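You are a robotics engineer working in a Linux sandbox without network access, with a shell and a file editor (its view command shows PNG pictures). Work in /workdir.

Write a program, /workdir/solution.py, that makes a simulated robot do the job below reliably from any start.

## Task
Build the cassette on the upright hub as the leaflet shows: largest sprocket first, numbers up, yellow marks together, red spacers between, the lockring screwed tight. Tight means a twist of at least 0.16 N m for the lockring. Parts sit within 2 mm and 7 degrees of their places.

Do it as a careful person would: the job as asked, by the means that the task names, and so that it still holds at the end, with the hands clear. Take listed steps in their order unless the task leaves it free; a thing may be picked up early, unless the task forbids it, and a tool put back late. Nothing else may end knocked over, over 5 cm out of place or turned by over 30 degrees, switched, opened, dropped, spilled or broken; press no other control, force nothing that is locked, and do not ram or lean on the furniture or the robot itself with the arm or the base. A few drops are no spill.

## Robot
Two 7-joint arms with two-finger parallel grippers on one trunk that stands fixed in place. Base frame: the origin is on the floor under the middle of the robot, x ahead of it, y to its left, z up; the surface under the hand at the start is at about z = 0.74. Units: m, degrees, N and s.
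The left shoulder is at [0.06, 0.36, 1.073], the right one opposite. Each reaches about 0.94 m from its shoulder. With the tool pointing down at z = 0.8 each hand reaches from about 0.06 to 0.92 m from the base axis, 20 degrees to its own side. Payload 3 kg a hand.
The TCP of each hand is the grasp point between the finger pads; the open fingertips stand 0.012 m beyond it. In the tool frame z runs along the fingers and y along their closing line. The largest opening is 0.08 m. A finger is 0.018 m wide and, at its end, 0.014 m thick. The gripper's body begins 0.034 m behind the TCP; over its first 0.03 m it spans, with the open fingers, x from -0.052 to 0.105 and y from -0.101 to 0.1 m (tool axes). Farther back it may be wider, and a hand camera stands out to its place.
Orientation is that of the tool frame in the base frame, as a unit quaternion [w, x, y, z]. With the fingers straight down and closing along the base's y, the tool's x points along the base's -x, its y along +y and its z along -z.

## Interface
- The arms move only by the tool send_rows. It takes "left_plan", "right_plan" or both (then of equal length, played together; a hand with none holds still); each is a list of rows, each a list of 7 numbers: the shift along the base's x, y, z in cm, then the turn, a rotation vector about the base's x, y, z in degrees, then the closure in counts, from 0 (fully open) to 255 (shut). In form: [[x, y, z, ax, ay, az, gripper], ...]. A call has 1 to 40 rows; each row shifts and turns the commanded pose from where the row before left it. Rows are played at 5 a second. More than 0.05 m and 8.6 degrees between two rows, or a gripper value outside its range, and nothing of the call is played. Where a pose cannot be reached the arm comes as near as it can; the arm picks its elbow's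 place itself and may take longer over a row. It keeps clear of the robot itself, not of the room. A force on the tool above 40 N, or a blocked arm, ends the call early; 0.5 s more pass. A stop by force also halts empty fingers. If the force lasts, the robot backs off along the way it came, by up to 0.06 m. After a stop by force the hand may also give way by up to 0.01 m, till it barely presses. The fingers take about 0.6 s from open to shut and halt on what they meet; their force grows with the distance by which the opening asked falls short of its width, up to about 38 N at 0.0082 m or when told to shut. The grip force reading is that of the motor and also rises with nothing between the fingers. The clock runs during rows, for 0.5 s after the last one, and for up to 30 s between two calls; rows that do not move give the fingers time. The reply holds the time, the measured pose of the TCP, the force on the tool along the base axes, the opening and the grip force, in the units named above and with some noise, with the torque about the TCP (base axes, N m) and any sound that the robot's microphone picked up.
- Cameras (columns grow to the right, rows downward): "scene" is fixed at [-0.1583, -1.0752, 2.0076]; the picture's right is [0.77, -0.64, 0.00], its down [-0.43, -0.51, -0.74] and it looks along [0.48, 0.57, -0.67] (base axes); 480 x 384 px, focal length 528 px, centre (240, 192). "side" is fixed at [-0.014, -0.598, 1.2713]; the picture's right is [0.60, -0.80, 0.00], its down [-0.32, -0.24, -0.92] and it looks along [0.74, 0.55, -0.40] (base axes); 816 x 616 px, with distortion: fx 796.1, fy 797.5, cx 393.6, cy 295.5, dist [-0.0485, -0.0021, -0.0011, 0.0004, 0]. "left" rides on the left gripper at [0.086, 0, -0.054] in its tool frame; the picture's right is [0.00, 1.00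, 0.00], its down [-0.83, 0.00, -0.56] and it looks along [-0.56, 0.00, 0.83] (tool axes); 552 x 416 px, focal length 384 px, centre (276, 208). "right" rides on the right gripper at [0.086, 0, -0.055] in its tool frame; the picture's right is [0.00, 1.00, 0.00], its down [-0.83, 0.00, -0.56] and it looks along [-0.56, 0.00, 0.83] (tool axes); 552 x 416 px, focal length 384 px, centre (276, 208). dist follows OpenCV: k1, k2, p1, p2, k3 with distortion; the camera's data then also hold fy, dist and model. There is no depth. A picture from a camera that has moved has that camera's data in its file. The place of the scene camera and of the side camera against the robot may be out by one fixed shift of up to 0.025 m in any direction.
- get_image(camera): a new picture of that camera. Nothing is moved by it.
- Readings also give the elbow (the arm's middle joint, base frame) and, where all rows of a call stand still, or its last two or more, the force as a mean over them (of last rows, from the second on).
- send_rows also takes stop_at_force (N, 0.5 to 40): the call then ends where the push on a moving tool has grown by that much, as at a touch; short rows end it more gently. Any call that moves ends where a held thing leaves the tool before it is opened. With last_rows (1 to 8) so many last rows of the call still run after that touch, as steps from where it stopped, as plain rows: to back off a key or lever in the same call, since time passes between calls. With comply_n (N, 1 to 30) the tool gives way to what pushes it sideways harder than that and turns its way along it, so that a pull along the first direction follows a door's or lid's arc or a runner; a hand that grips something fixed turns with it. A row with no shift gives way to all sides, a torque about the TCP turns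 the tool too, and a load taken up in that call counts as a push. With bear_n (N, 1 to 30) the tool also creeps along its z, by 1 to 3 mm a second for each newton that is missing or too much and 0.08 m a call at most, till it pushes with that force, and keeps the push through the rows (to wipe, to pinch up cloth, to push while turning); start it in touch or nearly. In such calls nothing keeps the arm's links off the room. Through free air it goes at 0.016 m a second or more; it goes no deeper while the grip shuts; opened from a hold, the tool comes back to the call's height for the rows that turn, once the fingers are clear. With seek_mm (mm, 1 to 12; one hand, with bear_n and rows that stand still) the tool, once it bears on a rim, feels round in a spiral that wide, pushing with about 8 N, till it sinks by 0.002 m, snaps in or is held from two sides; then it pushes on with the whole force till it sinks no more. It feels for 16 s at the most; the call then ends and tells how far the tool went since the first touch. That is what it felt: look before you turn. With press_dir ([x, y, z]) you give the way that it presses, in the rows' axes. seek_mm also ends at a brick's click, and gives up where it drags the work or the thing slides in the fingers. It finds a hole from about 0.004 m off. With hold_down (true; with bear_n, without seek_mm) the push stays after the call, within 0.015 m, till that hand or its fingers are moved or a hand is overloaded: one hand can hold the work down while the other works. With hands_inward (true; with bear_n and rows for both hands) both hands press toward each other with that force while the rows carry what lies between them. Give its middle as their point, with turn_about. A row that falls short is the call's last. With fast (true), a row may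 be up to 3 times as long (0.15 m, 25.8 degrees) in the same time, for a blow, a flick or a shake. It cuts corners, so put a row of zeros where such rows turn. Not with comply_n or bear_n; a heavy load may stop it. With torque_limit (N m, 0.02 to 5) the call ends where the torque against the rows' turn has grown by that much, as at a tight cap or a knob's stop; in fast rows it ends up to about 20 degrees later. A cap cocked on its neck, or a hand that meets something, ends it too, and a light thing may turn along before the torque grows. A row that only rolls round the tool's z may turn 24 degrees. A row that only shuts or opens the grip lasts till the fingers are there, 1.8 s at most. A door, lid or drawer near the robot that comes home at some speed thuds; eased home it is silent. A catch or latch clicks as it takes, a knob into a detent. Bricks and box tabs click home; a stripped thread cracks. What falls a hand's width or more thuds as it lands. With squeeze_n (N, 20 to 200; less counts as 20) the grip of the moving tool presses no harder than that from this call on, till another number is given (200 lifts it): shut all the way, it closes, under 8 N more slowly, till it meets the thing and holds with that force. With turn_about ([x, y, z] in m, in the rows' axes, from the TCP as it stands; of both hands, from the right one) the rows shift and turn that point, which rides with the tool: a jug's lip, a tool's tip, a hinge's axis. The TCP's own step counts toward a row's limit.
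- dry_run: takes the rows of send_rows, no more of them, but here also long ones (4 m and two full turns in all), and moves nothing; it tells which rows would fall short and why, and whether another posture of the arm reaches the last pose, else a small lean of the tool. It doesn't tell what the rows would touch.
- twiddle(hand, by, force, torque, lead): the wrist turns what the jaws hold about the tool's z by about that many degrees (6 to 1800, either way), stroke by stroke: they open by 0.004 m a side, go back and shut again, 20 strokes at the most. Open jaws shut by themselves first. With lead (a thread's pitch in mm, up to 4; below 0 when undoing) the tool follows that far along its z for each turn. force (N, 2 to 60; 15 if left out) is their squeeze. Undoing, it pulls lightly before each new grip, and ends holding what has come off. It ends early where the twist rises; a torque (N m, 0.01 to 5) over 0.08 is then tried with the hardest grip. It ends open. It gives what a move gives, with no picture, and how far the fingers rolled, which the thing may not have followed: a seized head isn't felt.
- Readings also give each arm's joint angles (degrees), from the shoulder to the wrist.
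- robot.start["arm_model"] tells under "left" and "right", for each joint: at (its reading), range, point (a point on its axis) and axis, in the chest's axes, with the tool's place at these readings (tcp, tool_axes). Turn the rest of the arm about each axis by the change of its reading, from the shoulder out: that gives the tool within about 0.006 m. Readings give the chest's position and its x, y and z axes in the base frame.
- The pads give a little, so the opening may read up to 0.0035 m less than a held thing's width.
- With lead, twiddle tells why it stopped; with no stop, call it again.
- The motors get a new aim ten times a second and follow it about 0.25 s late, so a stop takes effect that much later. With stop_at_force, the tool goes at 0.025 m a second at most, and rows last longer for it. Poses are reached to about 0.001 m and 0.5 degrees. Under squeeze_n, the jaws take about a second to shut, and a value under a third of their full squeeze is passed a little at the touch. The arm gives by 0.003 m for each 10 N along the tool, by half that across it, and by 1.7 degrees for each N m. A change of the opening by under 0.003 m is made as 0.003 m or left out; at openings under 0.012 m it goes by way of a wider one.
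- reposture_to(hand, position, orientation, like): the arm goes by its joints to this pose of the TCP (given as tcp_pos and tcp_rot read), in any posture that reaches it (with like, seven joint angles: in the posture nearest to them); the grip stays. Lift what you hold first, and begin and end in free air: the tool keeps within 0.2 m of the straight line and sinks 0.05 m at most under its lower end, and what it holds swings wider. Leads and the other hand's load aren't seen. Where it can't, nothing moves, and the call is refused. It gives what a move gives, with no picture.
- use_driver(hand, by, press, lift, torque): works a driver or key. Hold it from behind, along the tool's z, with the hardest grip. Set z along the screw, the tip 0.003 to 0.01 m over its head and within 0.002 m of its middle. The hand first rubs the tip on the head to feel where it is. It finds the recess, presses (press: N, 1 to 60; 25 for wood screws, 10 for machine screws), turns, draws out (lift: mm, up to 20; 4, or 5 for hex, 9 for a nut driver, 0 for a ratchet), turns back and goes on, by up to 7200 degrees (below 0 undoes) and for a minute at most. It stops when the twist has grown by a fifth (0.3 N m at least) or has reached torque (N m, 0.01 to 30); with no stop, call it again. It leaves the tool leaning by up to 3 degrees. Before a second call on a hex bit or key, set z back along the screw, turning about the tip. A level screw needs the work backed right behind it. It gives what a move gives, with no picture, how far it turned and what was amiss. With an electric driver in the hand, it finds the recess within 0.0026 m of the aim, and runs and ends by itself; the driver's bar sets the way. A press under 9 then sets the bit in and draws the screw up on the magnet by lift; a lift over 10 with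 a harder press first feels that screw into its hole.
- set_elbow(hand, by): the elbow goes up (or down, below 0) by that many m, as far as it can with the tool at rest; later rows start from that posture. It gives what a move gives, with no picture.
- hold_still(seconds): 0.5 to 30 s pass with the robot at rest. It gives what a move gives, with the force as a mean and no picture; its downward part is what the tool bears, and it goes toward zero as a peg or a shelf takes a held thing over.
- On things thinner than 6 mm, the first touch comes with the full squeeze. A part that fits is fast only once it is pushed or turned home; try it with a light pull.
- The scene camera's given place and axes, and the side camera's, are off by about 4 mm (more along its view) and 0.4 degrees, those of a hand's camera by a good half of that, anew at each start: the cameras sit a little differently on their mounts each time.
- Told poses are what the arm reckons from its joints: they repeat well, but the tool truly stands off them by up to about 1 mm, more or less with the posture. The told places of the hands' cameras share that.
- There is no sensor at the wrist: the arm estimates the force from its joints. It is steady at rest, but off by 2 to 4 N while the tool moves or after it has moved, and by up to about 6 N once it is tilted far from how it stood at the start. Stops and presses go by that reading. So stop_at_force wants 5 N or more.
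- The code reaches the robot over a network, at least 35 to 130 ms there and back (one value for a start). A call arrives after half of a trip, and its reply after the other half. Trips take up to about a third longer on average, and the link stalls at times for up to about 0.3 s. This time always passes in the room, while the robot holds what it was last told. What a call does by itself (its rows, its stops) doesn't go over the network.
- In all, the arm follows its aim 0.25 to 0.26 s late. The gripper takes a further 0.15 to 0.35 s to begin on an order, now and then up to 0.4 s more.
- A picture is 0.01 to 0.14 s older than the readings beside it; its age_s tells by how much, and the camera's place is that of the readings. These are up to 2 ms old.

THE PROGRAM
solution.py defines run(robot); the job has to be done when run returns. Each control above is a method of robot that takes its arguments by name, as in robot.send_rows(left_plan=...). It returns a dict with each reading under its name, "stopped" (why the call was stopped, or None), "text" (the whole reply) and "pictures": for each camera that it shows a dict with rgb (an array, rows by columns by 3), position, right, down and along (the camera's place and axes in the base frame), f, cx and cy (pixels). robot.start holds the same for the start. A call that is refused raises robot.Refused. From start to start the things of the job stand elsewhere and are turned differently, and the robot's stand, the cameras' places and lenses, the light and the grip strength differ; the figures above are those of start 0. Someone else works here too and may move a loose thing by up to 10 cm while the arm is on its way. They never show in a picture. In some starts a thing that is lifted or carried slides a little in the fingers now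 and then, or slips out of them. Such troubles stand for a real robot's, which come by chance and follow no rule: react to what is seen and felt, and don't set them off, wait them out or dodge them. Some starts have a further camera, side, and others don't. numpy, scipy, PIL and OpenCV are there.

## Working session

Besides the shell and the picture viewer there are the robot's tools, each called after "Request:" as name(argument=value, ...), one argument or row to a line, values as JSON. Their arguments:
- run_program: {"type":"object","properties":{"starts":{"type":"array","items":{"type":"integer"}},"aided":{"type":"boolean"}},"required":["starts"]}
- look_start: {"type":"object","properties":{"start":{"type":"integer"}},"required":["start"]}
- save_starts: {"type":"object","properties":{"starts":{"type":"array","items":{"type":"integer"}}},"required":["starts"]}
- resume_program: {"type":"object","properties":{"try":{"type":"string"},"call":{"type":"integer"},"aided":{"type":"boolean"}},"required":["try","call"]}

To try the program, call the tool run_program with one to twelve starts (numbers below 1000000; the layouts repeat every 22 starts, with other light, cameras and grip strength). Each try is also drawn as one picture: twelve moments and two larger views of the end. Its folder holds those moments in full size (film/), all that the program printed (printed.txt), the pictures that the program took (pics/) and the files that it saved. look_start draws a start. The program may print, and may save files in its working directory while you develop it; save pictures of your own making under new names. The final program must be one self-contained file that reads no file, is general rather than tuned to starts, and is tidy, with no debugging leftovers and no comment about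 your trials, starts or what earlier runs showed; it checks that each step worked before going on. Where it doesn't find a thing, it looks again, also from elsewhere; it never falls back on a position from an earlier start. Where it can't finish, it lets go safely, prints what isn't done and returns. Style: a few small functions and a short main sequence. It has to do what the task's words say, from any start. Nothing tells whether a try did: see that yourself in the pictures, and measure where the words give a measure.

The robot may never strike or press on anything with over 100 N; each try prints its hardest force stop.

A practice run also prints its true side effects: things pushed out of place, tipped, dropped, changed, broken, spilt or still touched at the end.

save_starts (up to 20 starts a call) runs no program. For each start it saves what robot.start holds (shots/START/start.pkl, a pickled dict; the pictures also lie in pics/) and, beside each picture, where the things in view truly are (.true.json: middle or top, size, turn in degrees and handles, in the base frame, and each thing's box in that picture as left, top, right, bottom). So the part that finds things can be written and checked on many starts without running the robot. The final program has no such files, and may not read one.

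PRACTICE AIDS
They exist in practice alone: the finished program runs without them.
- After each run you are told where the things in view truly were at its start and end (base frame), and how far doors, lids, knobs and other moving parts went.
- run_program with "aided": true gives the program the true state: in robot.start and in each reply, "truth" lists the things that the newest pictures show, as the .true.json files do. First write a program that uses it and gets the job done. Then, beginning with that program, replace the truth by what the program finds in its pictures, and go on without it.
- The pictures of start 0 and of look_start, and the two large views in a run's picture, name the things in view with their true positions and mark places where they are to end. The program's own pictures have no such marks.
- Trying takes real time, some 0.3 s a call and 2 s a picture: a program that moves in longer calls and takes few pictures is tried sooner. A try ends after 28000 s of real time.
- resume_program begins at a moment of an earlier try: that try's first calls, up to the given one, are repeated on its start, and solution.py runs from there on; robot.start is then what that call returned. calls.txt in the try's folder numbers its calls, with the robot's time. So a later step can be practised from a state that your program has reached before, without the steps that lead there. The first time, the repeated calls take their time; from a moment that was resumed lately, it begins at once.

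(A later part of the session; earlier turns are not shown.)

```bash
cd /workdir && cat src/a_*.py src/b_*.py src/c_*.py
```

```text
"""Builds the cassette on the upright hub and screws the lockring tight.

Sprockets that are wider than the jaws are tipped on their posts and pinched by their faces;
the other parts are taken across their diameter. Every part is measured before it is gripped,
again over the hub, and once more on the stack. Lengths are in m, angles in degrees.
"""
from collections import Counter
from contextlib import suppress
from itertools import product

import cv2
import numpy as np
from scipy.ndimage import map_coordinates, maximum_filter1d
from scipy.optimize import least_squares
from scipy.spatial.transform import Rotation

TEETH = (28, 26, 24, 22, 20, 18, 16, 14, 12)
UP = np.array([0.0, 0.0, 1.0])
FINGERTIP = 0.012       # how far the fingers reach beyond the TCP
WIDE_OPEN = 0.08
SPLINE_RADIUS = 0.0173
AXLE_RISE = 0.0026      # the axle's end stands this far over the splines


class Setback(Exception):
    """A step did not work out."""


# ---------------------------------------------------------------- geometry

def sin(angle):
    return np.sin(np.radians(angle))


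def cos(angle):
    return np.cos(np.radians(angle))


def wrap(angle):
    return (angle + 180) % 360 - 180


def heading(angle):
    """Level unit vector(s) at this azimuth."""
    return np.stack([cos(angle), sin(angle), np.zeros_like(angle, float)], -1)


def circle(radius):
    return radius * heading(np.arange(0, 360, 10))


def apart(one, other):
    """The distance of two points as seen from above."""
    return np.linalg.norm((one - other)[..., :2], axis=-1)


def azimuth(vector):
    return np.degrees(np.arctan2(vector[1], vector[0]))


def turn(axis, angle):
    return Rotation.from_rotvec(np.asarray(axis, float) * angle, degrees=True)


def frame(y, z):
    return Rotation.from_matrix(np.column_stack([np.cross(y, z), y, z]))


class Pose:
    """A place and an orientation. A part's origin is the middle of its top face, x its mark."""

    def __init__(self, at, rot=Rotation.identity()):
        self.at, self.rot = np.array(at, float), rot
        self.x, self.y, self.z = rot.as_matrix().T
        self.tilt = np.degrees(np.arccos(np.clip(self.z[2], -1, 1)))

    def __matmul__(self, other):
        return Pose(self.place(other.at), self.rot * other.rot)

    def __add__(self, shift):
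        return Pose(self.at + shift, self.rot)

    def __sub__(self, shift):
        return Pose(self.at - shift, self.rot)

    def inv(self):
        return Pose(-self.rot.inv().apply(self.at), self.rot.inv())

    def place(self, points):
        return self.at + np.asarray(points) @ self.rot.as_matrix().T

    def turned(self, axis, angle, about=None):
        about, rot = self.at if about is None else about, turn(axis, angle)
        return Pose(about + rot.apply(self.at - about), rot * self.rot)


# ---------------------------------------------------------------- pictures

class View:
    """A hand camera's picture, with the camera's place corrected by its measured mount."""

    def __init__(self, picture, mount, hub=None):
        self.hub = hub
        axes = np.column_stack([picture['right'], picture['down'], picture['along']])
        self.told = Pose(picture['position'], Rotation.from_matrix(axes))
        self.focal, self.middle = picture['f'], np.array([picture['cx'], picture['cy']]) - 0.5
        red, green, blue = cv2.split(cv2.GaussianBlur(np.float32(picture['rgb']), (0, 0), 0.6))
        light = (red + green + blue) / 3
        self.shades = {'light': light, 'dark': -light, 'red': np.maximum(red - 1.3 * green, 0), 'blue': blue - red,
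                       'yellow': np.maximum(np.minimum(red, green) - 1.4 * blue, 0),
                       'not green': 200 * np.minimum(red + blue - 2 * green, 0) / (light + 10)}
        self.size = np.array(red.shape[::-1])
        self.set_mount(mount)

    def set_mount(self, mount):
        camera = self.told @ Pose(mount[:3], Rotation.from_rotvec(mount[3:6]))
        self.at, self.axes = camera.at, camera.rot.as_matrix()

    def project(self, points):
        seen = (points - self.at) @ self.axes
        return self.middle + self.focal * seen[..., :2] / np.maximum(seen[..., 2:], 1e-3)

    def slope(self, points, normals):
        """Pixels by which the points' images move along the normals, per metre of shift."""
        seen = (points - self.at) @ self.axes
        depthward = -np.sum(normals * seen[:, :2], 1) / seen[:, 2]
        return (self.focal / seen[:, 2:] * np.c_[normals, depthward]) @ self.axes.T

    def sample(self, shade, points):
        pixels = self.project(points)
        return map_coordinates(self.shades[shade], [pixels[..., 1], pixels[..., 0]], order=1, mode='nearest')

    def shows(self, points):
        pixels = self.project(points)
        return np.all((pixels > 4) & (pixels < self.size - 5), -1)

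    def behind_hub(self, points):
        if self.hub is None:
            return np.zeros(len(points), bool)
        start, ray = points - self.hub.at + UP * AXLE_RISE, self.at - points
        nearest = -np.sum(start[:, :2] * ray[:, :2], 1) / np.sum(ray[:, :2] ** 2, 1)
        passing = start + ray * np.minimum(np.maximum(nearest, 0), -start[:, 2] / ray[:, 2])[:, None]
        return (start[:, 2] < 0) & (np.hypot(passing[:, 0], passing[:, 1]) < SPLINE_RADIUS)


def mm_grid(half):
    """Points one millimetre apart on a square in the plane z = 0."""
    steps = np.arange(-round(half * 1000), round(half * 1000) + 1) / 1000
    x, y = np.meshgrid(steps, steps)
    return np.stack([x, y, 0 * x], -1)


def band(radii, inner, outer):
    inside = (radii >= inner) & (radii <= outer)
    return inside / inside.sum()


def arc(radius, first, last, count, outward):
    """Edge points on a circle, with the directions that point out of the material."""
    radial = heading(np.linspace(first, last, count))
    return np.c_[radius * radial, outward * radial]


class Ring:
    """A flat round part, known by one shade that sets it off from what lies round it."""

    def __init__(self, name, shade, bore, radius, thickness):
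        self.name, self.shade, self.bore, self.radius, self.thickness = name, shade, bore, radius, thickness
        self.outline, self.is_wide = self.draw_outline(), 2 * radius > WIDE_OPEN
        grid = mm_grid(radius + 0.006)
        self.kernel = self.draw_kernel(np.hypot(grid[..., 0], grid[..., 1]), azimuth(grid.transpose(2, 0, 1)))

    def draw_outline(self):
        circles = [(self.radius, 1), (self.bore, -1)] if self.bore else [(self.radius, 1)]
        return np.vstack([arc(radius, 0, 354, 60, outward) for radius, outward in circles])

    def draw_kernel(self, radii, angles):
        around = band(radii, self.radius + 0.002, self.radius + 0.005)
        if self.bore:
            around = (around + band(radii, self.bore - 0.006, self.bore - 0.002)) / 2
        return band(radii, self.bore, self.radius) - around

    def response(self, flat):
        return cv2.filter2D(flat, -1, np.float32(self.kernel), borderType=cv2.BORDER_REPLICATE)

    def orient(self, view, pose, response):
        return pose


class Sprocket(Ring):
    """A toothed plate, known by the number of its teeth and turned by its yellow mark."""

    def __init__(self, teeth):
        self.teeth, self.pitch_radius = teeth, 0.00635 / sin(180 / teeth)
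        super().__init__(f'sprocket {teeth}', 'light', 0.0175, self.pitch_radius + 0.0024, 0.0016)

    def draw_outline(self):
        seat, flank = np.array([10, 30, 50]), np.array([0.0005, 0.0017, 0.0029, 0.0041])
        roller = np.array([self.pitch_radius, 0, 0])
        tip = self.pitch_radius + 0.0033
        half = np.vstack([np.c_[roller + 0.004 * heading(180 - seat), heading(-seat)],
                          np.c_[roller + 0.004 * heading(114) + np.outer(flank, heading(24)), np.tile(heading(-66), (4, 1))],
                          np.r_[tip * heading(180 / self.teeth - 0.017 / tip), heading(180 / self.teeth)]])
        gap = np.vstack([half, half * [1, -1, 1, 1, -1, 1]]).reshape(-1, 3)
        edges = [turn(UP, 90 + 360 * k / self.teeth).apply(gap).reshape(-1, 6) for k in range(self.teeth)]
        rim = self.pitch_radius - (0.0097 if self.teeth > 20 else 0.0087)
        for window in range(60, 360, 60) if self.teeth >= 20 else ():
            edges += [arc(0.0245, window - 16, window + 16, 8, 1), arc(rim, window - 17, window + 17, 10, -1)]
            for side in (-1, 1):
                spoke = np.outer(np.linspace(0.0265, rim - 0.002, 4), heading(window + side * 20.85))
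                edges.append(np.c_[spoke, np.tile(heading(window - side * 69.15), (4, 1))])
        return np.vstack(edges)

    def draw_kernel(self, radii, angles):
        teeth = band(radii, self.pitch_radius - 0.003, self.pitch_radius + 0.002)
        return -teeth * np.exp(1j * self.teeth * np.radians(angles - 90))

    def response(self, flat):
        real, imaginary = (cv2.filter2D(flat, -1, np.float32(part), borderType=cv2.BORDER_REPLICATE)
                           for part in (self.kernel.real, self.kernel.imag))
        return real + 1j * imaginary

    def yellowness(self, view, pose, turns):
        radii = np.linspace(0.0175, min(0.023, self.pitch_radius - 0.0055), 4)
        patches = heading(np.add.outer(turns, np.linspace(-9, 9, 7)))[:, :, None] * radii[:, None]
        return view.sample('yellow', pose.place(patches)).mean((1, 2))

    def orient(self, view, pose, response):
        turns = (np.degrees(np.angle(response)) + 360 * np.arange(self.teeth)) / self.teeth
        yellow = self.yellowness(view, pose, turns)
        yellow[np.abs(wrap(turns)).argmin()] += 15      # a hidden mark is taken to be where it was expected
        return pose.turned(pose.z, turns[yellow.argmax()])


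SPROCKETS = [Sprocket(teeth) for teeth in TEETH]
SPACER = Ring('spacer', 'red', 0.0176, 0.0205, 0.00256)
LOCKRING = Ring('lockring', 'not green', 0, 0.0202, 0.004)
LOCKRING_ON_STEEL = Ring('lockring', 'dark', 0, 0.0202, 0.004)
AXLE = Ring('axle', 'light', 0, 0.0085, 0)
ORDER = [part for sprocket in SPROCKETS for part in (sprocket, SPACER)][:-1]


def matches(view, part, plane, reach, count=1):
    """The likeliest poses of the part within reach of the plane's origin, with their scores."""
    grid = mm_grid(reach + part.radius + 0.006)
    points = plane.place(grid)
    response = part.response(view.sample(part.shade, points))
    score = np.abs(response) if np.iscomplexobj(response) else response.copy()
    score *= view.shows(points) & (np.linalg.norm(grid, axis=-1) <= reach)
    found = []
    for _ in range(count):
        best = np.unravel_index(score.argmax(), score.shape)
        found.append((score[best], part.orient(view, Pose(points[best], plane.rot), response[best])))
        score[np.linalg.norm(grid - grid[best], axis=-1) < part.radius] = 0
    return found


def find_edges(view, part, pose, reach):
    """Looks along the outline's normals for edges: points, image normals, offsets in pixels."""
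    points, outward = pose.place(part.outline[:, :3]), pose.rot.apply(part.outline[:, 3:])
    to_camera = view.at - points
    wall_shows = np.sum(to_camera * outward, 1) > 0.05 * np.linalg.norm(to_camera, axis=1)
    points = points - np.outer(wall_shows, pose.z) * part.thickness
    usable = view.shows(points) & ~view.behind_hub(points) & ~(wall_shows & isinstance(part, Sprocket))
    points, outward = points[usable], outward[usable]
    pixels = view.project(points)
    along = view.project(points + 1e-4 * np.cross(pose.z, outward)) - pixels
    normals = along[:, ::-1] * [-1, 1] / (np.linalg.norm(along, axis=1, keepdims=True) + 1e-12)
    normals *= np.sign(np.sum(normals * (view.project(points + 1e-4 * outward) - pixels), 1))[:, None]
    steps = np.arange(-reach - 1, reach + 1.01, 0.25)
    lines = pixels[:, None] + normals[:, None] * steps[:, None]
    profile = map_coordinates(view.shades[part.shade], [lines[..., 1], lines[..., 0]], order=1, mode='nearest')
    drop = profile[:, :-4] - profile[:, 4:]
    if isinstance(part, Sprocket):
        drop *= np.sign(profile[:, :1] - profile[:, -1:])
    peak, row = drop[:, 2:-2].argmax(1) + 2, np.arange(len(drop))
    before, at, after = drop[row, peak - 2], drop[row, peak], drop[row, peak + 2]
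    offsets = steps[peak + 2] + 0.5 * np.clip(0.5 * (before - after) / (before - 2 * at + after - 1e-9), -1, 1)
    return points, normals, np.where(at > 5, offsets, 50)


def refine(view, part, pose, play, lean):
    """Fits the outline to the picture: the pose, and the share of the outline that agrees.

    play and lean tell how well the height and the tilt are known beforehand. The seventh unknown
    is the amount by which blur swells the part's image.
    """
    spread = np.r_[0.01, 0.01, play, np.radians([lean, lean, 5]), 0.3]
    moved, misfit = np.zeros(7), np.zeros(0)
    for reach in (6, 5, 4, 3, 2, 2, 1.5, 1.5):
        points, normals, offsets = find_edges(view, part, pose, reach)
        offsets, slope = offsets - moved[6], view.slope(points, normals)
        jacobian, step = np.c_[slope, np.cross(points - pose.at, slope), np.ones(len(points))], np.zeros(7)
        for _ in range(4):
            weights = 1 / ((0.2 * reach) ** 2 + (offsets - jacobian @ step) ** 2)
            step = np.linalg.solve(jacobian.T @ (jacobian * weights[:, None]) + np.diag(spread ** -2),
                                   jacobian.T @ (weights * offsets) - moved / spread ** 2)
        moved, misfit = moved + step, offsets - jacobian @ step
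        pose = Pose(pose.at + step[:3], Rotation.from_rotvec(step[3:6]) * pose.rot)
    return pose, np.sum(np.abs(misfit) < 0.6) / max(len(misfit), 0.3 * len(part.outline))


def measure(view, part, planes, reach=0.012, play=0.003, lean=4):
    """The best fit of the part near any of the planes: its pose and its quality."""
    found = sorted((matches(view, part, plane, reach)[0] for plane in planes), key=lambda match: -match[0])
    return max((refine(view, part, pose, play, lean) for _, pose in found[:3]), key=lambda fit: fit[1])


def slants(at):
    """Planes through a point: the level one, and leaning ones all round."""
    return [Pose(at)] + [Pose(at).turned(heading(side), tilt) for tilt in (12, 20, 27, 34, 45)
                         for side in np.arange(0, 360, 7 / sin(tilt))]


def follow(view, part, expected, reach):
    """Like measure, for a part that is most likely just where the first plane puts it."""
    near, far = refine(view, part, expected[0], 0.003, 4), measure(view, part, expected, reach)
    return near if near[1] > far[1] + 0.05 else far


# ---------------------------------------------------------------- hands

CAMERA_AT, CAMERA_LOOKS = np.array([0.086, 0, -0.054]), np.array([-0.5614, 0, 0.8275])
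TRAVEL_HEIGHT, CARRY_HEIGHT = 0.97, 0.82
HUB_HULL = np.vstack([circle(radius) - UP * depth for radius, depth in ((0.027, 0), (0.059, 0.037), (0.03, 0.1), (0.03, 0.14))])


def downward(side, lean):
    """Fingers down, the camera toward the azimuth `side`, the fingers leaning that way by `lean`."""
    return frame(heading(side - 90), sin(lean) * heading(side) - cos(lean) * UP)


def at_least(pose, height):
    return pose + UP * max(0, height - pose.at[2])


def in_body(tool, points, margin):
    """Which of the points the gripper's body meets as it comes along its z to this pose."""
    x, y, z = tool.inv().place(points).T
    return (z < margin - 0.034) & (x > -0.052 - margin) & (x < 0.105 + margin) & (np.abs(y) < 0.101 + margin)


def in_fingers(tool, points, opening):
    x, y, z = tool.inv().place(points).T
    return (z < FINGERTIP) & (np.abs(x) < 0.011) & (np.abs(np.abs(y) - opening / 2 - 0.005) < 0.012)


class Hand:
    """One arm with its gripper and camera.

    `hub` is the axle's end as this arm has measured it, `aim` the pose that the next rows count
    from, and `way_back` leads to where the thing in the fingers was picked up.
    """

    def __init__(self, robot, side):
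        self.robot, self.side, self.outward = robot, side, 1 if side == 'left' else -1
        self.reading, self.opening, self.mount, self.hub = robot.start, WIDE_OPEN, np.zeros(6), None
        self.aim, self.way_back = self.pose, []
        self.shoulder = np.array([0.06, 0.36 * self.outward, 1.073])
        self.home, self.home_joints = Pose([0.58, 0.36 * self.outward, 1.05], downward(45 * self.outward, 0)), None

    @property
    def pose(self):
        turned = Rotation.from_quat(np.roll(self.reading[f'{self.side}_tcp_rot'], -1))
        return Pose(self.reading[f'{self.side}_tcp_pos'], turned)

    @property
    def width(self):
        return self.reading[f'{self.side}_gripper_width']

    def stances(self, *sides_and_leans):
        """Downward orientations, the camera's side counted outward from straight ahead."""
        return [downward(side * self.outward, lean) for side, lean in sides_and_leans]

    def edgewise(self, direction, pitch):
        """Fingers toward the azimuth `direction` and down by `pitch`, one over the other, camera outward."""
        ahead = heading(direction)
        return frame(self.outward * (sin(pitch) * ahead + cos(pitch) * UP), cos(pitch) * ahead - sin(pitch) * UP)

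    def rows(self, poses, step, swing):
        closure, rows, last = 255 * (1 - self.opening / WIDE_OPEN), [], self.aim
        for pose in poses:
            shift, twist = pose.at - last.at, (pose.rot * last.rot.inv()).as_rotvec(degrees=True)
            count = int(max(np.linalg.norm(shift) / step, np.linalg.norm(twist) / swing)) + 1
            rows += [np.r_[shift * 100 / count, twist / count, closure].tolist()] * count
            last = pose
        return rows

    def send(self, rows, **options):
        """Plays the rows; tells whether they ran to their end."""
        for first in range(0, len(rows), 40):
            self.reading = self.robot.send_rows(**{f'{self.side}_plan': rows[first:first + 40]}, **options)
            log_call(self, options)
            if self.reading['stopped'] or 'short' in self.reading['text']:
                return False
        return True

    def move(self, *poses, step=0.04, **options):
        """Goes through the poses in straight lines; tells whether it came to the last."""
        whole = self.send(self.rows([*poses, poses[-1]], step, 8), **options)
        log_miss(self, poses[-1], whole)
        self.aim = poses[-1] if whole and 'stop_at_force' in options else self.pose
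        return whole and np.linalg.norm(self.pose.at - poses[-1].at) < 0.005

    def go(self, *poses, **options):
        if not self.move(*poses, **options):
            raise Setback(self.reading['stopped'] or f'the {self.side} hand fell short')

    def touch(self, lowest):
        """Sinks gently toward the pose, till something bears the tool."""
        self.move(lowest, step=0.002, stop_at_force=8)

    def seek(self, reach):
        """Presses what is held down and feels round for the fit, then pushes it home."""
        self.send(self.rows([self.aim] * 5, 1, 8), bear_n=8, seek_mm=reach, press_dir=[0, 0, -1])
        self.aim = self.pose

    def grip(self, opening, **options):
        self.opening = float(np.clip(opening, 0, WIDE_OPEN))
        self.send(self.rows([self.aim] * 7, 1, 8), **options)

    def twiddle(self, **options):
        """Turns what lies between the jaws; gives the reason if it stopped early."""
        self.reading = self.robot.twiddle(hand=self.side, **options)
        self.aim, self.opening = self.pose, self.width
        return self.reading['stopped'] or ''

    def reaches(self, *poses):
        return 'short' not in self.robot.dry_run(**{f'{self.side}_plan': self.rows(poses, 4, 360)})['text']

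    def clears_hub(self, tool):
        """Whether the gripper's body, at this pose, is clear of the hub with a whole cassette on it."""
        return self.hub is None or not in_body(tool, self.hub.at + HUB_HULL, 0.009).any()

    def roll(self, pose):
        """The camera's side, counted outward from the arm's direction, within the wrist's range."""
        return (self.outward * (azimuth(pose.x) - azimuth(pose.at - self.shoulder)) + 45) % 360 - 45

    def can_roll(self, pose):
        return -18 < self.roll(pose) < 288

    def route(self, goal, start=None):
        """The way to the goal over the top of everything on the table, rolling the way that the wrist can."""
        first, last = at_least(start or self.aim, TRAVEL_HEIGHT), at_least(goal, TRAVEL_HEIGHT)
        swing = self.outward * (self.roll(last) - self.roll(first))
        halfway = Pose((first.at + last.at) / 2, first.rot * turn(UP, -swing / 2))
        return (first, halfway, last, goal) if abs(swing) > 130 else (first, last, goal)

    def carry(self, goal, girth):
        """Takes what is held, within `girth` of the TCP, to the goal, no higher than the posts and the hub demand."""
        start, hull, poses = self.aim, self.hub.at + HUB_HULL, []
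        swing = self.outward * (self.roll(goal) - self.roll(start))
        rest = (goal.rot * (turn(UP, swing) * start.rot).inv()).as_rotvec()
        for share in np.linspace(0, 1, int(max(apart(goal.at, start.at) / 0.035, abs(swing) / 20)) + 2):
            at = start.at + share * (goal.at - start.at)
            lowest = np.max(hull[apart(hull, at) < girth + 0.025, 2], initial=0) + 0.024
            pose = Pose([*at[:2], max(lowest, CARRY_HEIGHT)], Rotation.from_rotvec(share * rest) * turn(UP, share * swing) * start.rot)
            while not self.clears_hub(pose):
                pose += UP * 0.01
            poses.append(pose)
        heights = maximum_filter1d([pose.at[2] for pose in poses], 3)
        self.go(*map(at_least, poses, heights), goal)

    def look(self):
        return View(self.robot.get_image(camera=self.side)['pictures'][self.side], self.mount, self.hub)

    def look_at(self, target, distance, orientations):
        """A picture with the target in its middle, from the first orientation that is free and in reach."""
        for rot in orientations:
            goal = Pose(target - rot.apply(distance * CAMERA_LOOKS + CAMERA_AT), rot)
            beyond = goal + 0.012 * heading(azimuth(goal.at - self.shoulder))
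            if self.clears_hub(goal) and self.reaches(*self.route(goal), beyond) and self.move(*self.route(goal)):
                return self.look()
        return None

    def reposture(self, goal, joints):
        try:
            self.reading = self.robot.reposture_to(hand=self.side, position=goal.at.tolist(), like=joints,
                                                   orientation=np.roll(goal.rot.as_quat(), 1).tolist())
        except self.robot.Refused as refusal:
            raise Setback(f'the {self.side} arm cannot change its posture: {refusal}')
        self.aim = self.pose

    def park(self):
        """Goes home and takes up the posture that the arm first had there."""
        self.move(*self.route(self.home if self.aim.z[2] < -0.3 else Pose([0.65, self.aim.at[1], 1.08], self.aim.rot)))
        joints = self.reading[f'{self.side}_joint angles']
        self.home_joints = self.home_joints or joints
        if np.abs(np.subtract(joints, self.home_joints)).max() > 20:
            self.reposture(self.home, self.home_joints)

    def shut(self):
        """Closes the jaws gently, then with their full force."""
        self.grip(0, squeeze_n=20)
        self.grip(0, squeeze_n=200)

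    def lift(self, shift):
        """Lifts what has just been gripped, and sees that it comes along."""
        self.way_back, width = [self.aim], self.width
        self.go(self.aim + shift / 3, self.aim + shift, step=0.005)
        if self.width < width - 0.005:
            raise Setback('the part did not come with the hand')

    def release(self, opening, retreat):
        """Opens the fingers and draws them back."""
        self.grip(opening)
        self.way_back = []
        self.move(self.aim - self.aim.z * retreat, step=0.005)

    def clear_away(self):
        """Takes whatever is still in the fingers back to where it came from, and goes home."""
        self.park()
        if self.way_back and self.width > 0.0005:
            self.move(*self.route(self.way_back[0] + UP * 0.03))
            self.move(*self.way_back, step=0.003, stop_at_force=10)
            self.release(self.width + 0.012, 0.04)
            self.park()
        self.way_back = []
```

```bash
cd /workdir && cat src/d_*.py
```

```text
# ---------------------------------------------------------------- finding things

TABLE, MAT, POST = 0.74, 0.75, 0.774        # heights that the searches begin from
HUB_HEIGHT = 0.162
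COLLAR = 0.005                              # length of the lockring's thread


def spot(view, part, at, reach):
    """All the places near `at` where the picture shows such a part lying level, with their quality."""
    for floor in (TABLE + COLLAR,) if part is LOCKRING else (POST, MAT):
        plane = Pose([at[0], at[1], floor + part.thickness])
        for _, guess in matches(view, part, plane, reach, 6 if part is SPACER else 2):
            pose, quality = refine(view, part, guess, 0.001 if part is LOCKRING else 0.005, 4)
            if quality > 0.65 and pose.tilt < 8:
                yield quality, part, pose


def is_raised(pose):
    """Whether a part lies level with room for the fingertips under it, as on a post."""
    return pose.tilt < 7 and pose.at[2] > (MAT + POST) / 2


def is_plausible(pose):
    return pose.tilt < 65 and TABLE - 0.008 < pose.at[2] < POST + 0.03


def spot_fallen(view, part, at, reach):
    """Like spot, for a part that may lean any way and be half hidden."""
    for _, guess in matches(view, part, Pose([at[0], at[1], (MAT + POST) / 2]), reach, 10 if part is SPACER else 5):
        pose, quality = measure(view, part, slants(guess.at), reach=0.025, play=0.01, lean=8)
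        if quality > 0.45 and is_plausible(pose):
            yield quality, part, pose


def is_new(part, pose, found):
    return all(apart(pose.at, other.at) > 0.025 for kind, other in found if kind.shade == part.shade)


def distinct(sightings):
    """The best of the sightings at each place, best first."""
    found = []
    for quality, part, pose in sorted(sightings, key=lambda sighting: -sighting[0]):
        if is_new(part, pose, found):
            found.append((part, pose))
    return found


def inspect(hand, part, pose):
    """Measures a part from close by: its pose, and whether it lies the right way up."""
    from_mark = [hand.edgewise(tipping_direction(pose), pitch) for pitch in (90, 80, 70, 60) if part.is_wide]
    unmarked = None
    from_above = hand.stances((0, 34), (0, 22))
    for distance, stances in ((0.17, from_mark + from_above), (0.27, from_above),
                              (0.22, hand.stances((180, 0), (130, 0))), (0.22, hand.stances((260, 0), (70, 0), (30, -10)))):
        view = hand.look_at(pose.at, distance, stances)
        if not view:
            continue
        flat, aslant = (measure(view, part, planes, reach=0.035, play=0.006) for planes in ([Pose(pose.at)], slants(pose.at)))
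        seen, quality = flat if flat[1] > aslant[1] - 0.05 else aslant
        log('inspect', part.name, seen, quality, part.yellowness(view, seen, [0]) if part in SPROCKETS else '')
        if quality > 0.6 and is_plausible(seen):
            if part not in SPROCKETS or part.yellowness(view, seen, [0])[0] > 15:
                return seen, True
            unmarked = seen
    if not unmarked:
        raise Setback(f'{part.name} is not where it was')
    return unmarked, False


def tipping_direction(pose):
    """From the mark across the sprocket, as far as an arm can push that way."""
    return np.clip(azimuth(-pose.x), -50, 50)


def along_row(pose, loose):
    """A spacer's pose, with x along the row in which it lies."""
    gaps = [other.at - pose.at for part, other in loose if part is SPACER and other is not pose]
    return pose.turned(pose.z, azimuth(min(gaps, key=np.linalg.norm)) - azimuth(pose.x)) if gaps else pose


def calibrate(hand, sprocket, pose):
    """Finds how the camera sits on the hand from pictures of one sprocket taken all round."""
    sightings = []
    for side, lean, distance in ((0, -10, 0.16), (0, 28, 0.14), (45, 10, 0.13), (90, -10, 0.14), (90, 25, 0.16),
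                                 (135, 10, 0.2), (175, 25, 0.14), (175, -10, 0.16), (90, 8, 0.22)):
        view = hand.look_at(pose.at, distance, hand.stances((side, lean)))
        seen, quality = measure(view, sprocket, [pose]) if view else (None, 0)
        if quality > 0.7:
            points, normals, offsets = find_edges(view, sprocket, seen, 1.5)
            good = np.abs(offsets) < 1
            sightings.append((view, seen.inv().place(points[good]), normals[good],
                              np.sum(view.project(points[good]) * normals[good], 1) + offsets[good]))

    def misfit(unknowns):
        plate = Pose(pose.at + unknowns[6:9], turn(UP, azimuth(pose.x) + np.degrees(unknowns[9])))
        for view, *_ in sightings:
            view.set_mount(unknowns[:6])
        return np.concatenate([np.sum(view.project(plate.place(points)) * normals, 1) + unknowns[10] - edges
                               for view, points, normals, edges in sightings])

    if len(sightings) < 7:
        return False
    fit = least_squares(misfit, np.zeros(11), loss='soft_l1', f_scale=0.3, x_scale=[1e-3] * 3 + [1e-2] * 3 + [1e-3] * 3 + [1e-2, 1])
    log('calibrate', hand.side, len(sightings), fit.x[:3] * 1000, np.degrees(fit.x[3:6]), np.percentile(np.abs(fit.fun), [50, 95]), (pose.at + fit.x[6:9]) * 1000)
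    if np.percentile(np.abs(fit.fun), 95) > 2:
        return False
    hand.mount = fit.x[:6]
    return True


def blue_plate(view, at):
    """The middle of the hub's blue stand, if the picture shows all of it."""
    points = Pose([at[0], at[1], TABLE + 0.006]).place(mm_grid(0.25))
    blue = view.sample('blue', points) * view.shows(points)
    mask = cv2.morphologyEx(np.uint8(blue > 0.65 * np.percentile(blue, 99.7)), cv2.MORPH_OPEN, np.ones((5, 5)))
    if not mask.any():
        return None
    (column, row), sides, _ = cv2.minAreaRect(cv2.findNonZero(mask))
    return points[round(row), round(column)] if np.allclose(sorted(sides), (80, 110), atol=15) else None


def crossing(views, points):
    """Where the lines of sight from the cameras to the points meet."""
    rays = [(point - view.at) / np.linalg.norm(point - view.at) for view, point in zip(views, points)]
    across = [np.eye(3) - np.outer(ray, ray) for ray in rays]
    return np.linalg.solve(sum(across), sum(matrix @ view.at for matrix, view in zip(across, views)))


def groove_azimuth(view, top):
    """The direction of the hub's yellow groove, from the yellow on its rim."""
    angles = np.arange(0, 360, 0.25)
    rim = top - UP * AXLE_RISE + heading(angles)[:, None] * np.linspace(0.015, 0.0158, 3)[:, None]
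    yellow = view.sample('yellow', rim).mean(1)
    log('groove', azimuth(heading(angles[yellow > yellow.max() / 2]).mean(0)), (yellow > yellow.max() / 2).sum() / 4, yellow.max())
    return azimuth(heading(angles[yellow > yellow.max() / 2]).mean(0))


def locate_hub(hand):
    """Measures the axle's end, with x toward the yellow groove, slantwise from several sides."""
    views, ends, guess = [], [], hand.hub.at
    for stances in ([(0, 5), (0, 12)], [(0, 58)], [(70, 0), (50, 10), (30, 10)], [(130, -8), (160, -8)], [(-20, 8), (-10, 15)]):
        view = hand.look_at(guess, 0.16, hand.stances(*stances))
        end, quality = measure(view, AXLE, [Pose(guess)], reach=0.025, play=0.001, lean=0.01) if view else (None, 0)
        log('axle', end and end.at * 1000, quality)
        if quality > 0.7:
            views.append(view)
            ends.append(end.at)
            guess = end.at
    if len(views) < 3:
        raise Setback('the end of the hub was not made out')
    grooves = [groove_azimuth(view, end) for view, end in zip(views, ends)]
    hand.hub = Pose(crossing(views, ends), turn(UP, grooves[0] + np.median(wrap(np.array(grooves) - grooves[0]))))
    log('hub', hand.hub)


class Bench:
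    """The two hands, where the loose parts were last seen, and what is on the hub."""

    def __init__(self, robot):
        self.hands = [Hand(robot, 'left'), Hand(robot, 'right')]
        self.loose, self.posts, self.stack, self.to_fit, self.in_work = [], [], [], list(ORDER), False

    def other(self, hand):
        return self.hands[hand is self.hands[0]]

    @property
    def nearest(self):
        """The hand that has the shorter way to the hub."""
        return min(self.hands, key=lambda hand: np.linalg.norm(hand.hub.at - hand.shoulder))

    def clear_away(self):
        for hand in sorted(self.hands, key=lambda hand: bool(hand.way_back)):
            hand.clear_away()

    def hand_at(self, pose):
        return self.hands[int(pose.at[1] < 0)]

    def note_post(self, part, pose, play):
        if pose.tilt < 5 and abs(pose.at[2] - part.thickness - POST) < play:
            self.posts.insert(0, (part, pose.at))

    def post_of(self, sprocket):
        return min(self.posts, key=lambda post: post[0] is not sprocket)[1]

    def on_post(self, pose):
        return any(apart(pose.at, post) < 0.015 for _, post in self.posts)

    def survey(self):
        """Looks over the whole table, each hand over its own half, for the parts that are still to be fitted."""
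        views = []
        for hand in self.hands:
            for x, y in (0.8, 0.3), (0.66, 0.36), (0.66, 0.18), (0.72, 0.0):
                at = np.array([x, y * hand.outward, POST])
                views.append((hand.look_at(at, 0.34, hand.stances((0, 12), (0, 22), (0, 32))), at))
            hand.park()
        views = [(view, at) for view, at in views if view]
        found = distinct(each for view, at in views for part in {*self.to_fit, LOCKRING} for each in spot(view, part, at, 0.27))
        self.loose = [(part, along_row(pose, found) if part is SPACER else pose) for part, pose in found]
        return views

    def missing(self):
        return Counter(self.to_fit + [LOCKRING]) - Counter(part for part, _ in self.loose)

    def search(self):
        """A survey, and a close look at whatever may be one of the parts that it misses."""
        views = self.survey()
        log('survey missing', [part.name for part in self.missing()], [f'{p.name} {sp(q)}' for p, q in self.loose if not self.on_post(q)])
        suspects = distinct(each for view, at in views for part in self.missing() for each in spot_fallen(view, part, at, 0.27))
        for part, pose in suspects:
            if self.missing()[part] and is_new(part, pose, self.loose):
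                log(' suspect', part.name, pose)
                with suppress(Setback):
                    seen, _ = inspect(self.hand_at(pose), part, pose)
                    self.loose += [(part, seen)] * is_new(part, seen, self.loose)
                self.hand_at(pose).park()

    def prepare(self):
        """Finds the parts, the cameras' mounts and the hub."""
        for hand in self.hands:
            hand.park()
        stands = [stand for view, at in self.survey() if (stand := blue_plate(view, at)) is not None]
        if not stands:
            raise Setback('the hub was not found')
        for hand in self.hands:
            hand.hub = Pose(np.r_[stands[0][:2], TABLE + HUB_HEIGHT])
            handy = hand.hub.at + [-0.08, 0.28 * hand.outward, 0]
            targets = sorted((item for item in self.loose if item[0] in SPROCKETS[:7]), key=lambda item: np.linalg.norm(item[1].at - handy))
            if not any(calibrate(hand, *target) for target in targets[:3]):
                raise Setback(f'the {hand.side} camera could not be measured')
            locate_hub(hand)
            hand.park()
        for part, pose in self.loose:
            self.note_post(part, pose, 0.012)
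```

```bash
cd /workdir && cat src/e_*.py
```

```text
# ---------------------------------------------------------------- taking parts

PINCH_PITCH, PINCH_DEPTH = 62, 0.014
POST_WIDTH = 0.0388     # with a smaller opening the jaws bear on a spacer's post too


def tip_over(hand, sprocket, pose):
    """Pushes the marked side up and over with one finger, till the far side rests on the mat."""
    ahead, opening = heading(tipping_direction(pose)), 0.055
    rim = pose.at - pose.z * sprocket.thickness - (ahead - pose.z * (ahead @ pose.z)) * sprocket.radius
    touch = Pose(rim, hand.edgewise(azimuth(ahead), 72)) @ Pose([0, hand.outward * opening / 2, -0.001])
    hand.opening = opening
    hand.go(touch - ahead * 0.004 + UP * 0.04)
    hand.go(touch - ahead * 0.004, step=0.01)
    for forward, up in (0.001, 0), (0.003, 0.006), (0.008, 0.01), (0.012, 0.012), (0.004, 0.02):
        hand.move(touch + ahead * forward + UP * up, step=0.002)
    hand.go(touch + ahead * 0.004 + UP * 0.06)


def swing_up(hand, sprocket, pose):
    """How the fingers follow a leaning sprocket's high rim as it swings up on its foot into line with them.

    Gives the tool's poses, the opening that the first needs, and the sprocket's pose in the hand at the last.
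    """
    ahead = heading(azimuth(pose.z))
    uphill = sin(pose.tilt) * UP - cos(pose.tilt) * ahead
    foot, hinge = pose.at - pose.z * sprocket.thickness - uphill * sprocket.radius, np.cross(UP, ahead)
    angles, path = np.linspace(PINCH_PITCH - pose.tilt, 0, 5), []
    gaps = (PINCH_DEPTH * sin(angles) + sprocket.thickness) / cos(angles)
    for angle, gap in zip(angles[0] - angles, gaps):
        rim = Pose(foot + turn(hinge, angle).apply(2 * sprocket.radius * uphill), hand.edgewise(azimuth(ahead), PINCH_PITCH))
        path.append(rim @ Pose([0, hand.outward * gap / 2, PINCH_DEPTH - FINGERTIP]))
    return path, gaps[0] + 0.008, path[-1].inv() @ pose.turned(hinge, angles[0], foot)


def pinch(hand, sprocket, pose):
    """Takes a leaning sprocket by its faces; gives its pose in the hand."""
    path, hand.opening, hold = swing_up(hand, sprocket, pose)
    above = path[0] - path[0].z * 0.05
    hand.go(*hand.route(above) if (hand.aim.inv() @ above).rot.magnitude() > 1 else [above], path[0] - path[0].z * 0.02)
    hand.go(path[0], step=0.004)
    hand.grip(0, squeeze_n=20)
    hand.way_back = path[::-1]
    hand.move(*path[1:], step=0.003)
    hand.go(path[-1] + UP * 0.03, step=0.01, squeeze_n=200)
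    log('  width', hand.width)
    if not 0.0005 < hand.width < 0.004:
        raise Setback(f'{sprocket.name} did not come with the hand')
    return hold


def level(pose):
    return Pose(pose.at, turn(UP, azimuth(pose.x)))


def grips(part, lean):
    """The sides, counted from the part's x, from which it lies well in the jaws, and the depth of the fingertips."""
    if isinstance(part, Sprocket):
        return np.r_[126:247:20, -54:67:20], 0.0035
    return np.arange(0, 360, 45), 0.0047 + 0.00015 * lean


def plan_grip(hand, part, pose, most_lean):
    """A grip across the part, leaning as little as it can, that suits both its place and the hub."""
    away, mark = azimuth(hand.hub.at - hand.shoulder), azimuth(hand.hub.x)
    for lean in range(0, most_lean + 1, 3):
        sides, depth = grips(part, lean)
        for side in sorted(sides, key=lambda side: abs(wrap(side + mark - away - 20 * hand.outward))):
            slant = lean * np.sign(cos(side + mark - away))
            grip = Pose(-UP * part.thickness / 2, downward(side, slant)) @ Pose(UP * (depth - part.thickness / 2 - FINGERTIP))
            pick, place = level(pose) @ grip, hand.hub @ grip + heading(away) * 0.015
            if hand.can_roll(pick) and hand.clears_hub(pick) and hand.reaches(*hand.route(pick), *hand.route(place - UP * 0.03, pick)):
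                log('grip', part.name, 'side', round(wrap(side + mark)), 'lean', slant)
                return grip
    return None


def straddle(hand, goal, width):
    """Lowers the open jaws round a part; with little room, one finger first finds its side."""
    if hand.opening - width > 0.004:
        hand.go(goal + UP * 0.008, step=0.02)
    else:
        finger = goal.place([0, hand.opening / 2, FINGERTIP])
        aslant = goal.turned(goal.x, 5, finger)
        hand.go(aslant + goal.y * 0.002 + UP * 0.008, step=0.02)
        hand.touch(aslant + goal.y * 0.002)
        hand.move(hand.pose - goal.y * 0.0032, step=0.001)
        goal -= goal.y * 0.0012
    hand.touch(goal)
    log('  miss', (hand.pose.at - goal.at) * 1000)


def take_across(hand, part, pose, grip):
    """Picks a part up by its rim, turning a little each time that the jaws meet its post; gives its pose in the hand."""
    wide = hand.opening = min(2 * part.radius + 0.016, WIDE_OPEN)
    hand.go(*hand.route(level(pose) @ grip + UP * 0.05))
    pose, quality = measure(hand.look(), part, [pose], reach=0.02, play=0.0003 if part is LOCKRING else 0.003)
    log('take', part.name, pose, quality)
    if quality < 0.55 or pose.tilt > 8:
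        raise Setback(f'{part.name} is not where it was')
    for twist in (0, 22, -11, 11) if part is SPACER else (0,):
        pose = level(pose).turned(UP, twist)
        straddle(hand, pose @ grip, 2 * part.radius)
        hold = hand.pose.inv() @ pose
        hand.shut()
        log('  gripped', hand.width)
        if hand.width > max(POST_WIDTH, 2 * part.radius - 0.005):
            hand.lift(UP * 0.03)
            return hold - [0, hold.at[1], 0]
        hand.grip(wide)
    raise Setback(f'{part.name} is not between the fingers')


# ---------------------------------------------------------------- parts that have fallen

PEG_TOP, POST_RADIUS = 0.78, 0.019
SPLINE_TIPS = 0.0138    # radius at which a flat finger meets the wall of a sprocket's bore


def obstacles(bench):
    """Points on the posts and on the loose parts."""
    posts = [[*at[:2], PEG_TOP] + circle(radius) for _, at in bench.posts for radius in (0.008, POST_RADIUS)]
    return np.vstack(posts + [pose.place(circle(part.radius)) for part, pose in bench.loose])


def fallen_grips(part, pose):
    """Tool poses that close along a level diameter: across the part or, if it is wide, on one wall."""
    offset = (SPLINE_TIPS + part.radius) / 2 * part.is_wide
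    for line in azimuth(pose.z) + np.array([90, 270]) if pose.tilt > 4 else np.arange(0, 360, 30):
        middle = pose.at - pose.z * part.thickness / 2 + heading(line) * offset
        for side in line - 90, line + 90:
            for lean in range(-40, 41, 8):
                low_corner = np.sign(lean) * max(0, 0.009 - part.thickness / 2 / max(sin(abs(lean)), 1e-3))
                tool = Pose(middle - UP * 0.0035, downward(side, lean)) @ Pose([low_corner, 0, -FINGERTIP])
                if -tool.z @ pose.z > cos(45 if part.is_wide else 60):
                    yield tool


def take_fallen(bench, hand, part, pose):
    """Picks a part up however it lies, by the freest grip in reach; gives its pose in the hand."""
    width = part.radius - SPLINE_TIPS if part.is_wide else 2 * part.radius
    hand.opening, points = min(width + (0.007 if part.is_wide else 0.012), WIDE_OPEN), obstacles(bench)

    def drawback(tool):
        hits = 5 * in_fingers(tool, points, hand.opening).sum() + in_body(tool, points, 0).sum()
        return hits - 20 * (-tool.z @ (UP + pose.z * part.is_wide))

    for tool in sorted(fallen_grips(part, pose), key=drawback):
        way_in = *hand.route(tool + tool.z * (0.15 / tool.z[2])), tool - tool.z * 0.015
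        if hand.can_roll(tool) and hand.clears_hub(tool) and hand.reaches(*way_in, tool):
            log('fallen grip', tool, 'hits', in_fingers(tool, points, hand.opening).sum(), in_body(tool, points, 0).sum())
            hand.go(*way_in[:-1])
            hand.go(way_in[-1], step=0.01, stop_at_force=15)
            straddle(hand, tool, width)
            hold = hand.pose.inv() @ pose
            hand.shut()
            log('  gripped', hand.width, width)
            if abs(hand.width - width) > 0.009 or not part.is_wide and hand.width < POST_WIDTH:
                hand.release(width + 0.012, 0.15)
                raise Setback(f'{part.name} is not between the fingers')
            hand.lift(-tool.z * 0.06)
            hand.go(hand.aim + heading(azimuth(pose.at - hand.hub.at)) * max(0, 0.1 + part.radius - apart((hand.aim @ hold).at, hand.hub.at)))
            return hold
    raise Setback(f'{part.name} is out of reach')


def set_down(hand, tool, girth):
    """Lowers what is held till it is borne, and lets it go."""
    hand.carry(tool + UP * 0.02, girth)
    hand.touch(tool - UP * 0.006)
    log('  set down', (hand.pose.at - tool.at) * 1000)
    hand.release(hand.width + 0.012, 0.05)


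def lay_flat(bench, hand, part, pose):
    """Lays a fallen part on the bare table in front of the hub, where both hands reach it; gives its new pose."""
    places = [[bench.nearest.hub.at[0] - ahead, bench.nearest.hub.at[1] + aside, TABLE + part.thickness]
              for ahead in (0.12, 0.15) for aside in (-0.06, 0, 0.06)]
    place = max(np.array(places), key=lambda at: apart(at, obstacles(bench)).min())
    hold = take_fallen(bench, hand, part, pose)
    tool = Pose(place, downward(180 * hand.outward, 0))
    set_down(hand, tool - tool.rot.apply(hold.at) + UP * part.radius * sin((tool @ hold).tilt), part.radius)
    return Pose(place, level(tool @ hold).rot)


def return_to_post(bench, hand, sprocket, pose):
    """Sets a fallen wide sprocket on its post, so far off centre that it tips away from its mark; gives its new pose."""
    post = bench.post_of(sprocket)
    hold = take_fallen(bench, hand, sprocket, pose)
    for tilt, mark in product(range(0, 41, 8), (180, 150, 210)):
        place = Pose([post[0], post[1], PEG_TOP + sprocket.thickness], turn(UP, mark)) - heading(mark) * 0.006
        tool = place.turned(heading(azimuth(post - hand.shoulder) - 90), tilt) @ hold.inv()
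        if hand.can_roll(tool) and hand.reaches(*hand.route(tool), tool + heading(0) * 0.01):
            log('  to post, tilt', tilt, tool)
            set_down(hand, tool, 1.7 * sprocket.radius)
            return place
    raise Setback(f'the post of {sprocket.name} is out of reach')


def lean_on_post(bench, hand, sprocket, hold, face_up):
    """Lets a pinched sprocket lean on its post again: turned over, or with its mark nearer the top."""
    post, fingers = bench.post_of(sprocket), Pose([0, 0, 0], hand.edgewise(0, PINCH_PITCH))
    foot = np.array([post[0] + 0.007 + np.sqrt(sprocket.radius ** 2 - (POST - MAT) ** 2), post[1], MAT])
    middle = foot - fingers.z * sprocket.radius
    tool = fingers + middle - fingers.rot.apply(hold.at)
    hand.go(*hand.route(tool + UP * 0.08))
    if face_up:
        tool = tool.turned((tool @ hold).z, np.clip(azimuth(hold.inv().at), -30, 30), middle)
    else:
        hand.go(tool.turned(tool.z, -90 * hand.outward) + UP * 0.08)
        tool = tool.turned(tool.z, 180)
    hand.go(tool + UP * 0.08, tool + UP * 0.01, step=0.02)
    hand.touch(tool + UP * 0.001)
    hand.release(0.03, 0.05)
    return Pose(post, (tool @ hold).rot)


def can_pinch(bench, hand, sprocket, pose):
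    """Whether the sprocket leans so that the hand gets at its high rim."""
    (tool, *rest), opening, _ = swing_up(hand, sprocket, pose)
    free = bench.on_post(pose) or not in_fingers(tool, obstacles(bench), opening - 0.004).any()
    return pose.tilt > 15 and free and hand.can_roll(tool) and hand.clears_hub(tool) and hand.reaches(*hand.route(tool), *rest)


def take_wide(bench, hand, sprocket, pose):
    """Picks up a sprocket that is too wide for the jaws by its faces, at its mark; gives its pose in the hand."""
    for _ in range(12):
        pose, face_up = inspect(hand, sprocket, pose)
        bench.note_post(sprocket, pose, 0.0035)
        if pose.tilt <= 15 and bench.on_post(pose):
            tip_over(hand, sprocket, pose)
        elif can_pinch(bench, hand, sprocket, pose):
            hold = pinch(hand, sprocket, pose)
            log('  mark off', azimuth(hold.inv().at), face_up)
            if face_up and abs(azimuth(hold.inv().at)) < 20:
                return hold
            pose = lean_on_post(bench, hand, sprocket, hold, face_up)
        else:
            pose = return_to_post(bench, hand, sprocket, pose)
    raise Setback(f'{sprocket.name} cannot be taken by its mark')


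def take_narrow(bench, hand, part, pose):
    """Picks a part up across its diameter; gives the hand that has it, and its pose in that hand."""
    for _ in range(4):
        if not is_raised(pose) and part is not LOCKRING:
            pose, face_up = inspect(hand, part, pose)
            if not face_up:
                raise Setback(f'{part.name} lies upside down')
        taker, most_lean = (hand, 21) if is_raised(pose) else (bench.nearest, 3)
        if not isinstance(part, Sprocket):
            pose = pose.turned(pose.z, 45 * round(wrap(azimuth(hand.hub.x) - azimuth(pose.x)) / 45))
        grip = plan_grip(taker, part, pose, most_lean) if pose.tilt < 7 else None
        if grip:
            if taker is not hand:
                hand.park()
            return taker, take_across(taker, part, pose, grip)
        pose = lay_flat(bench, hand, part, pose)
    raise Setback(f'{part.name} does not come to lie flat')
```

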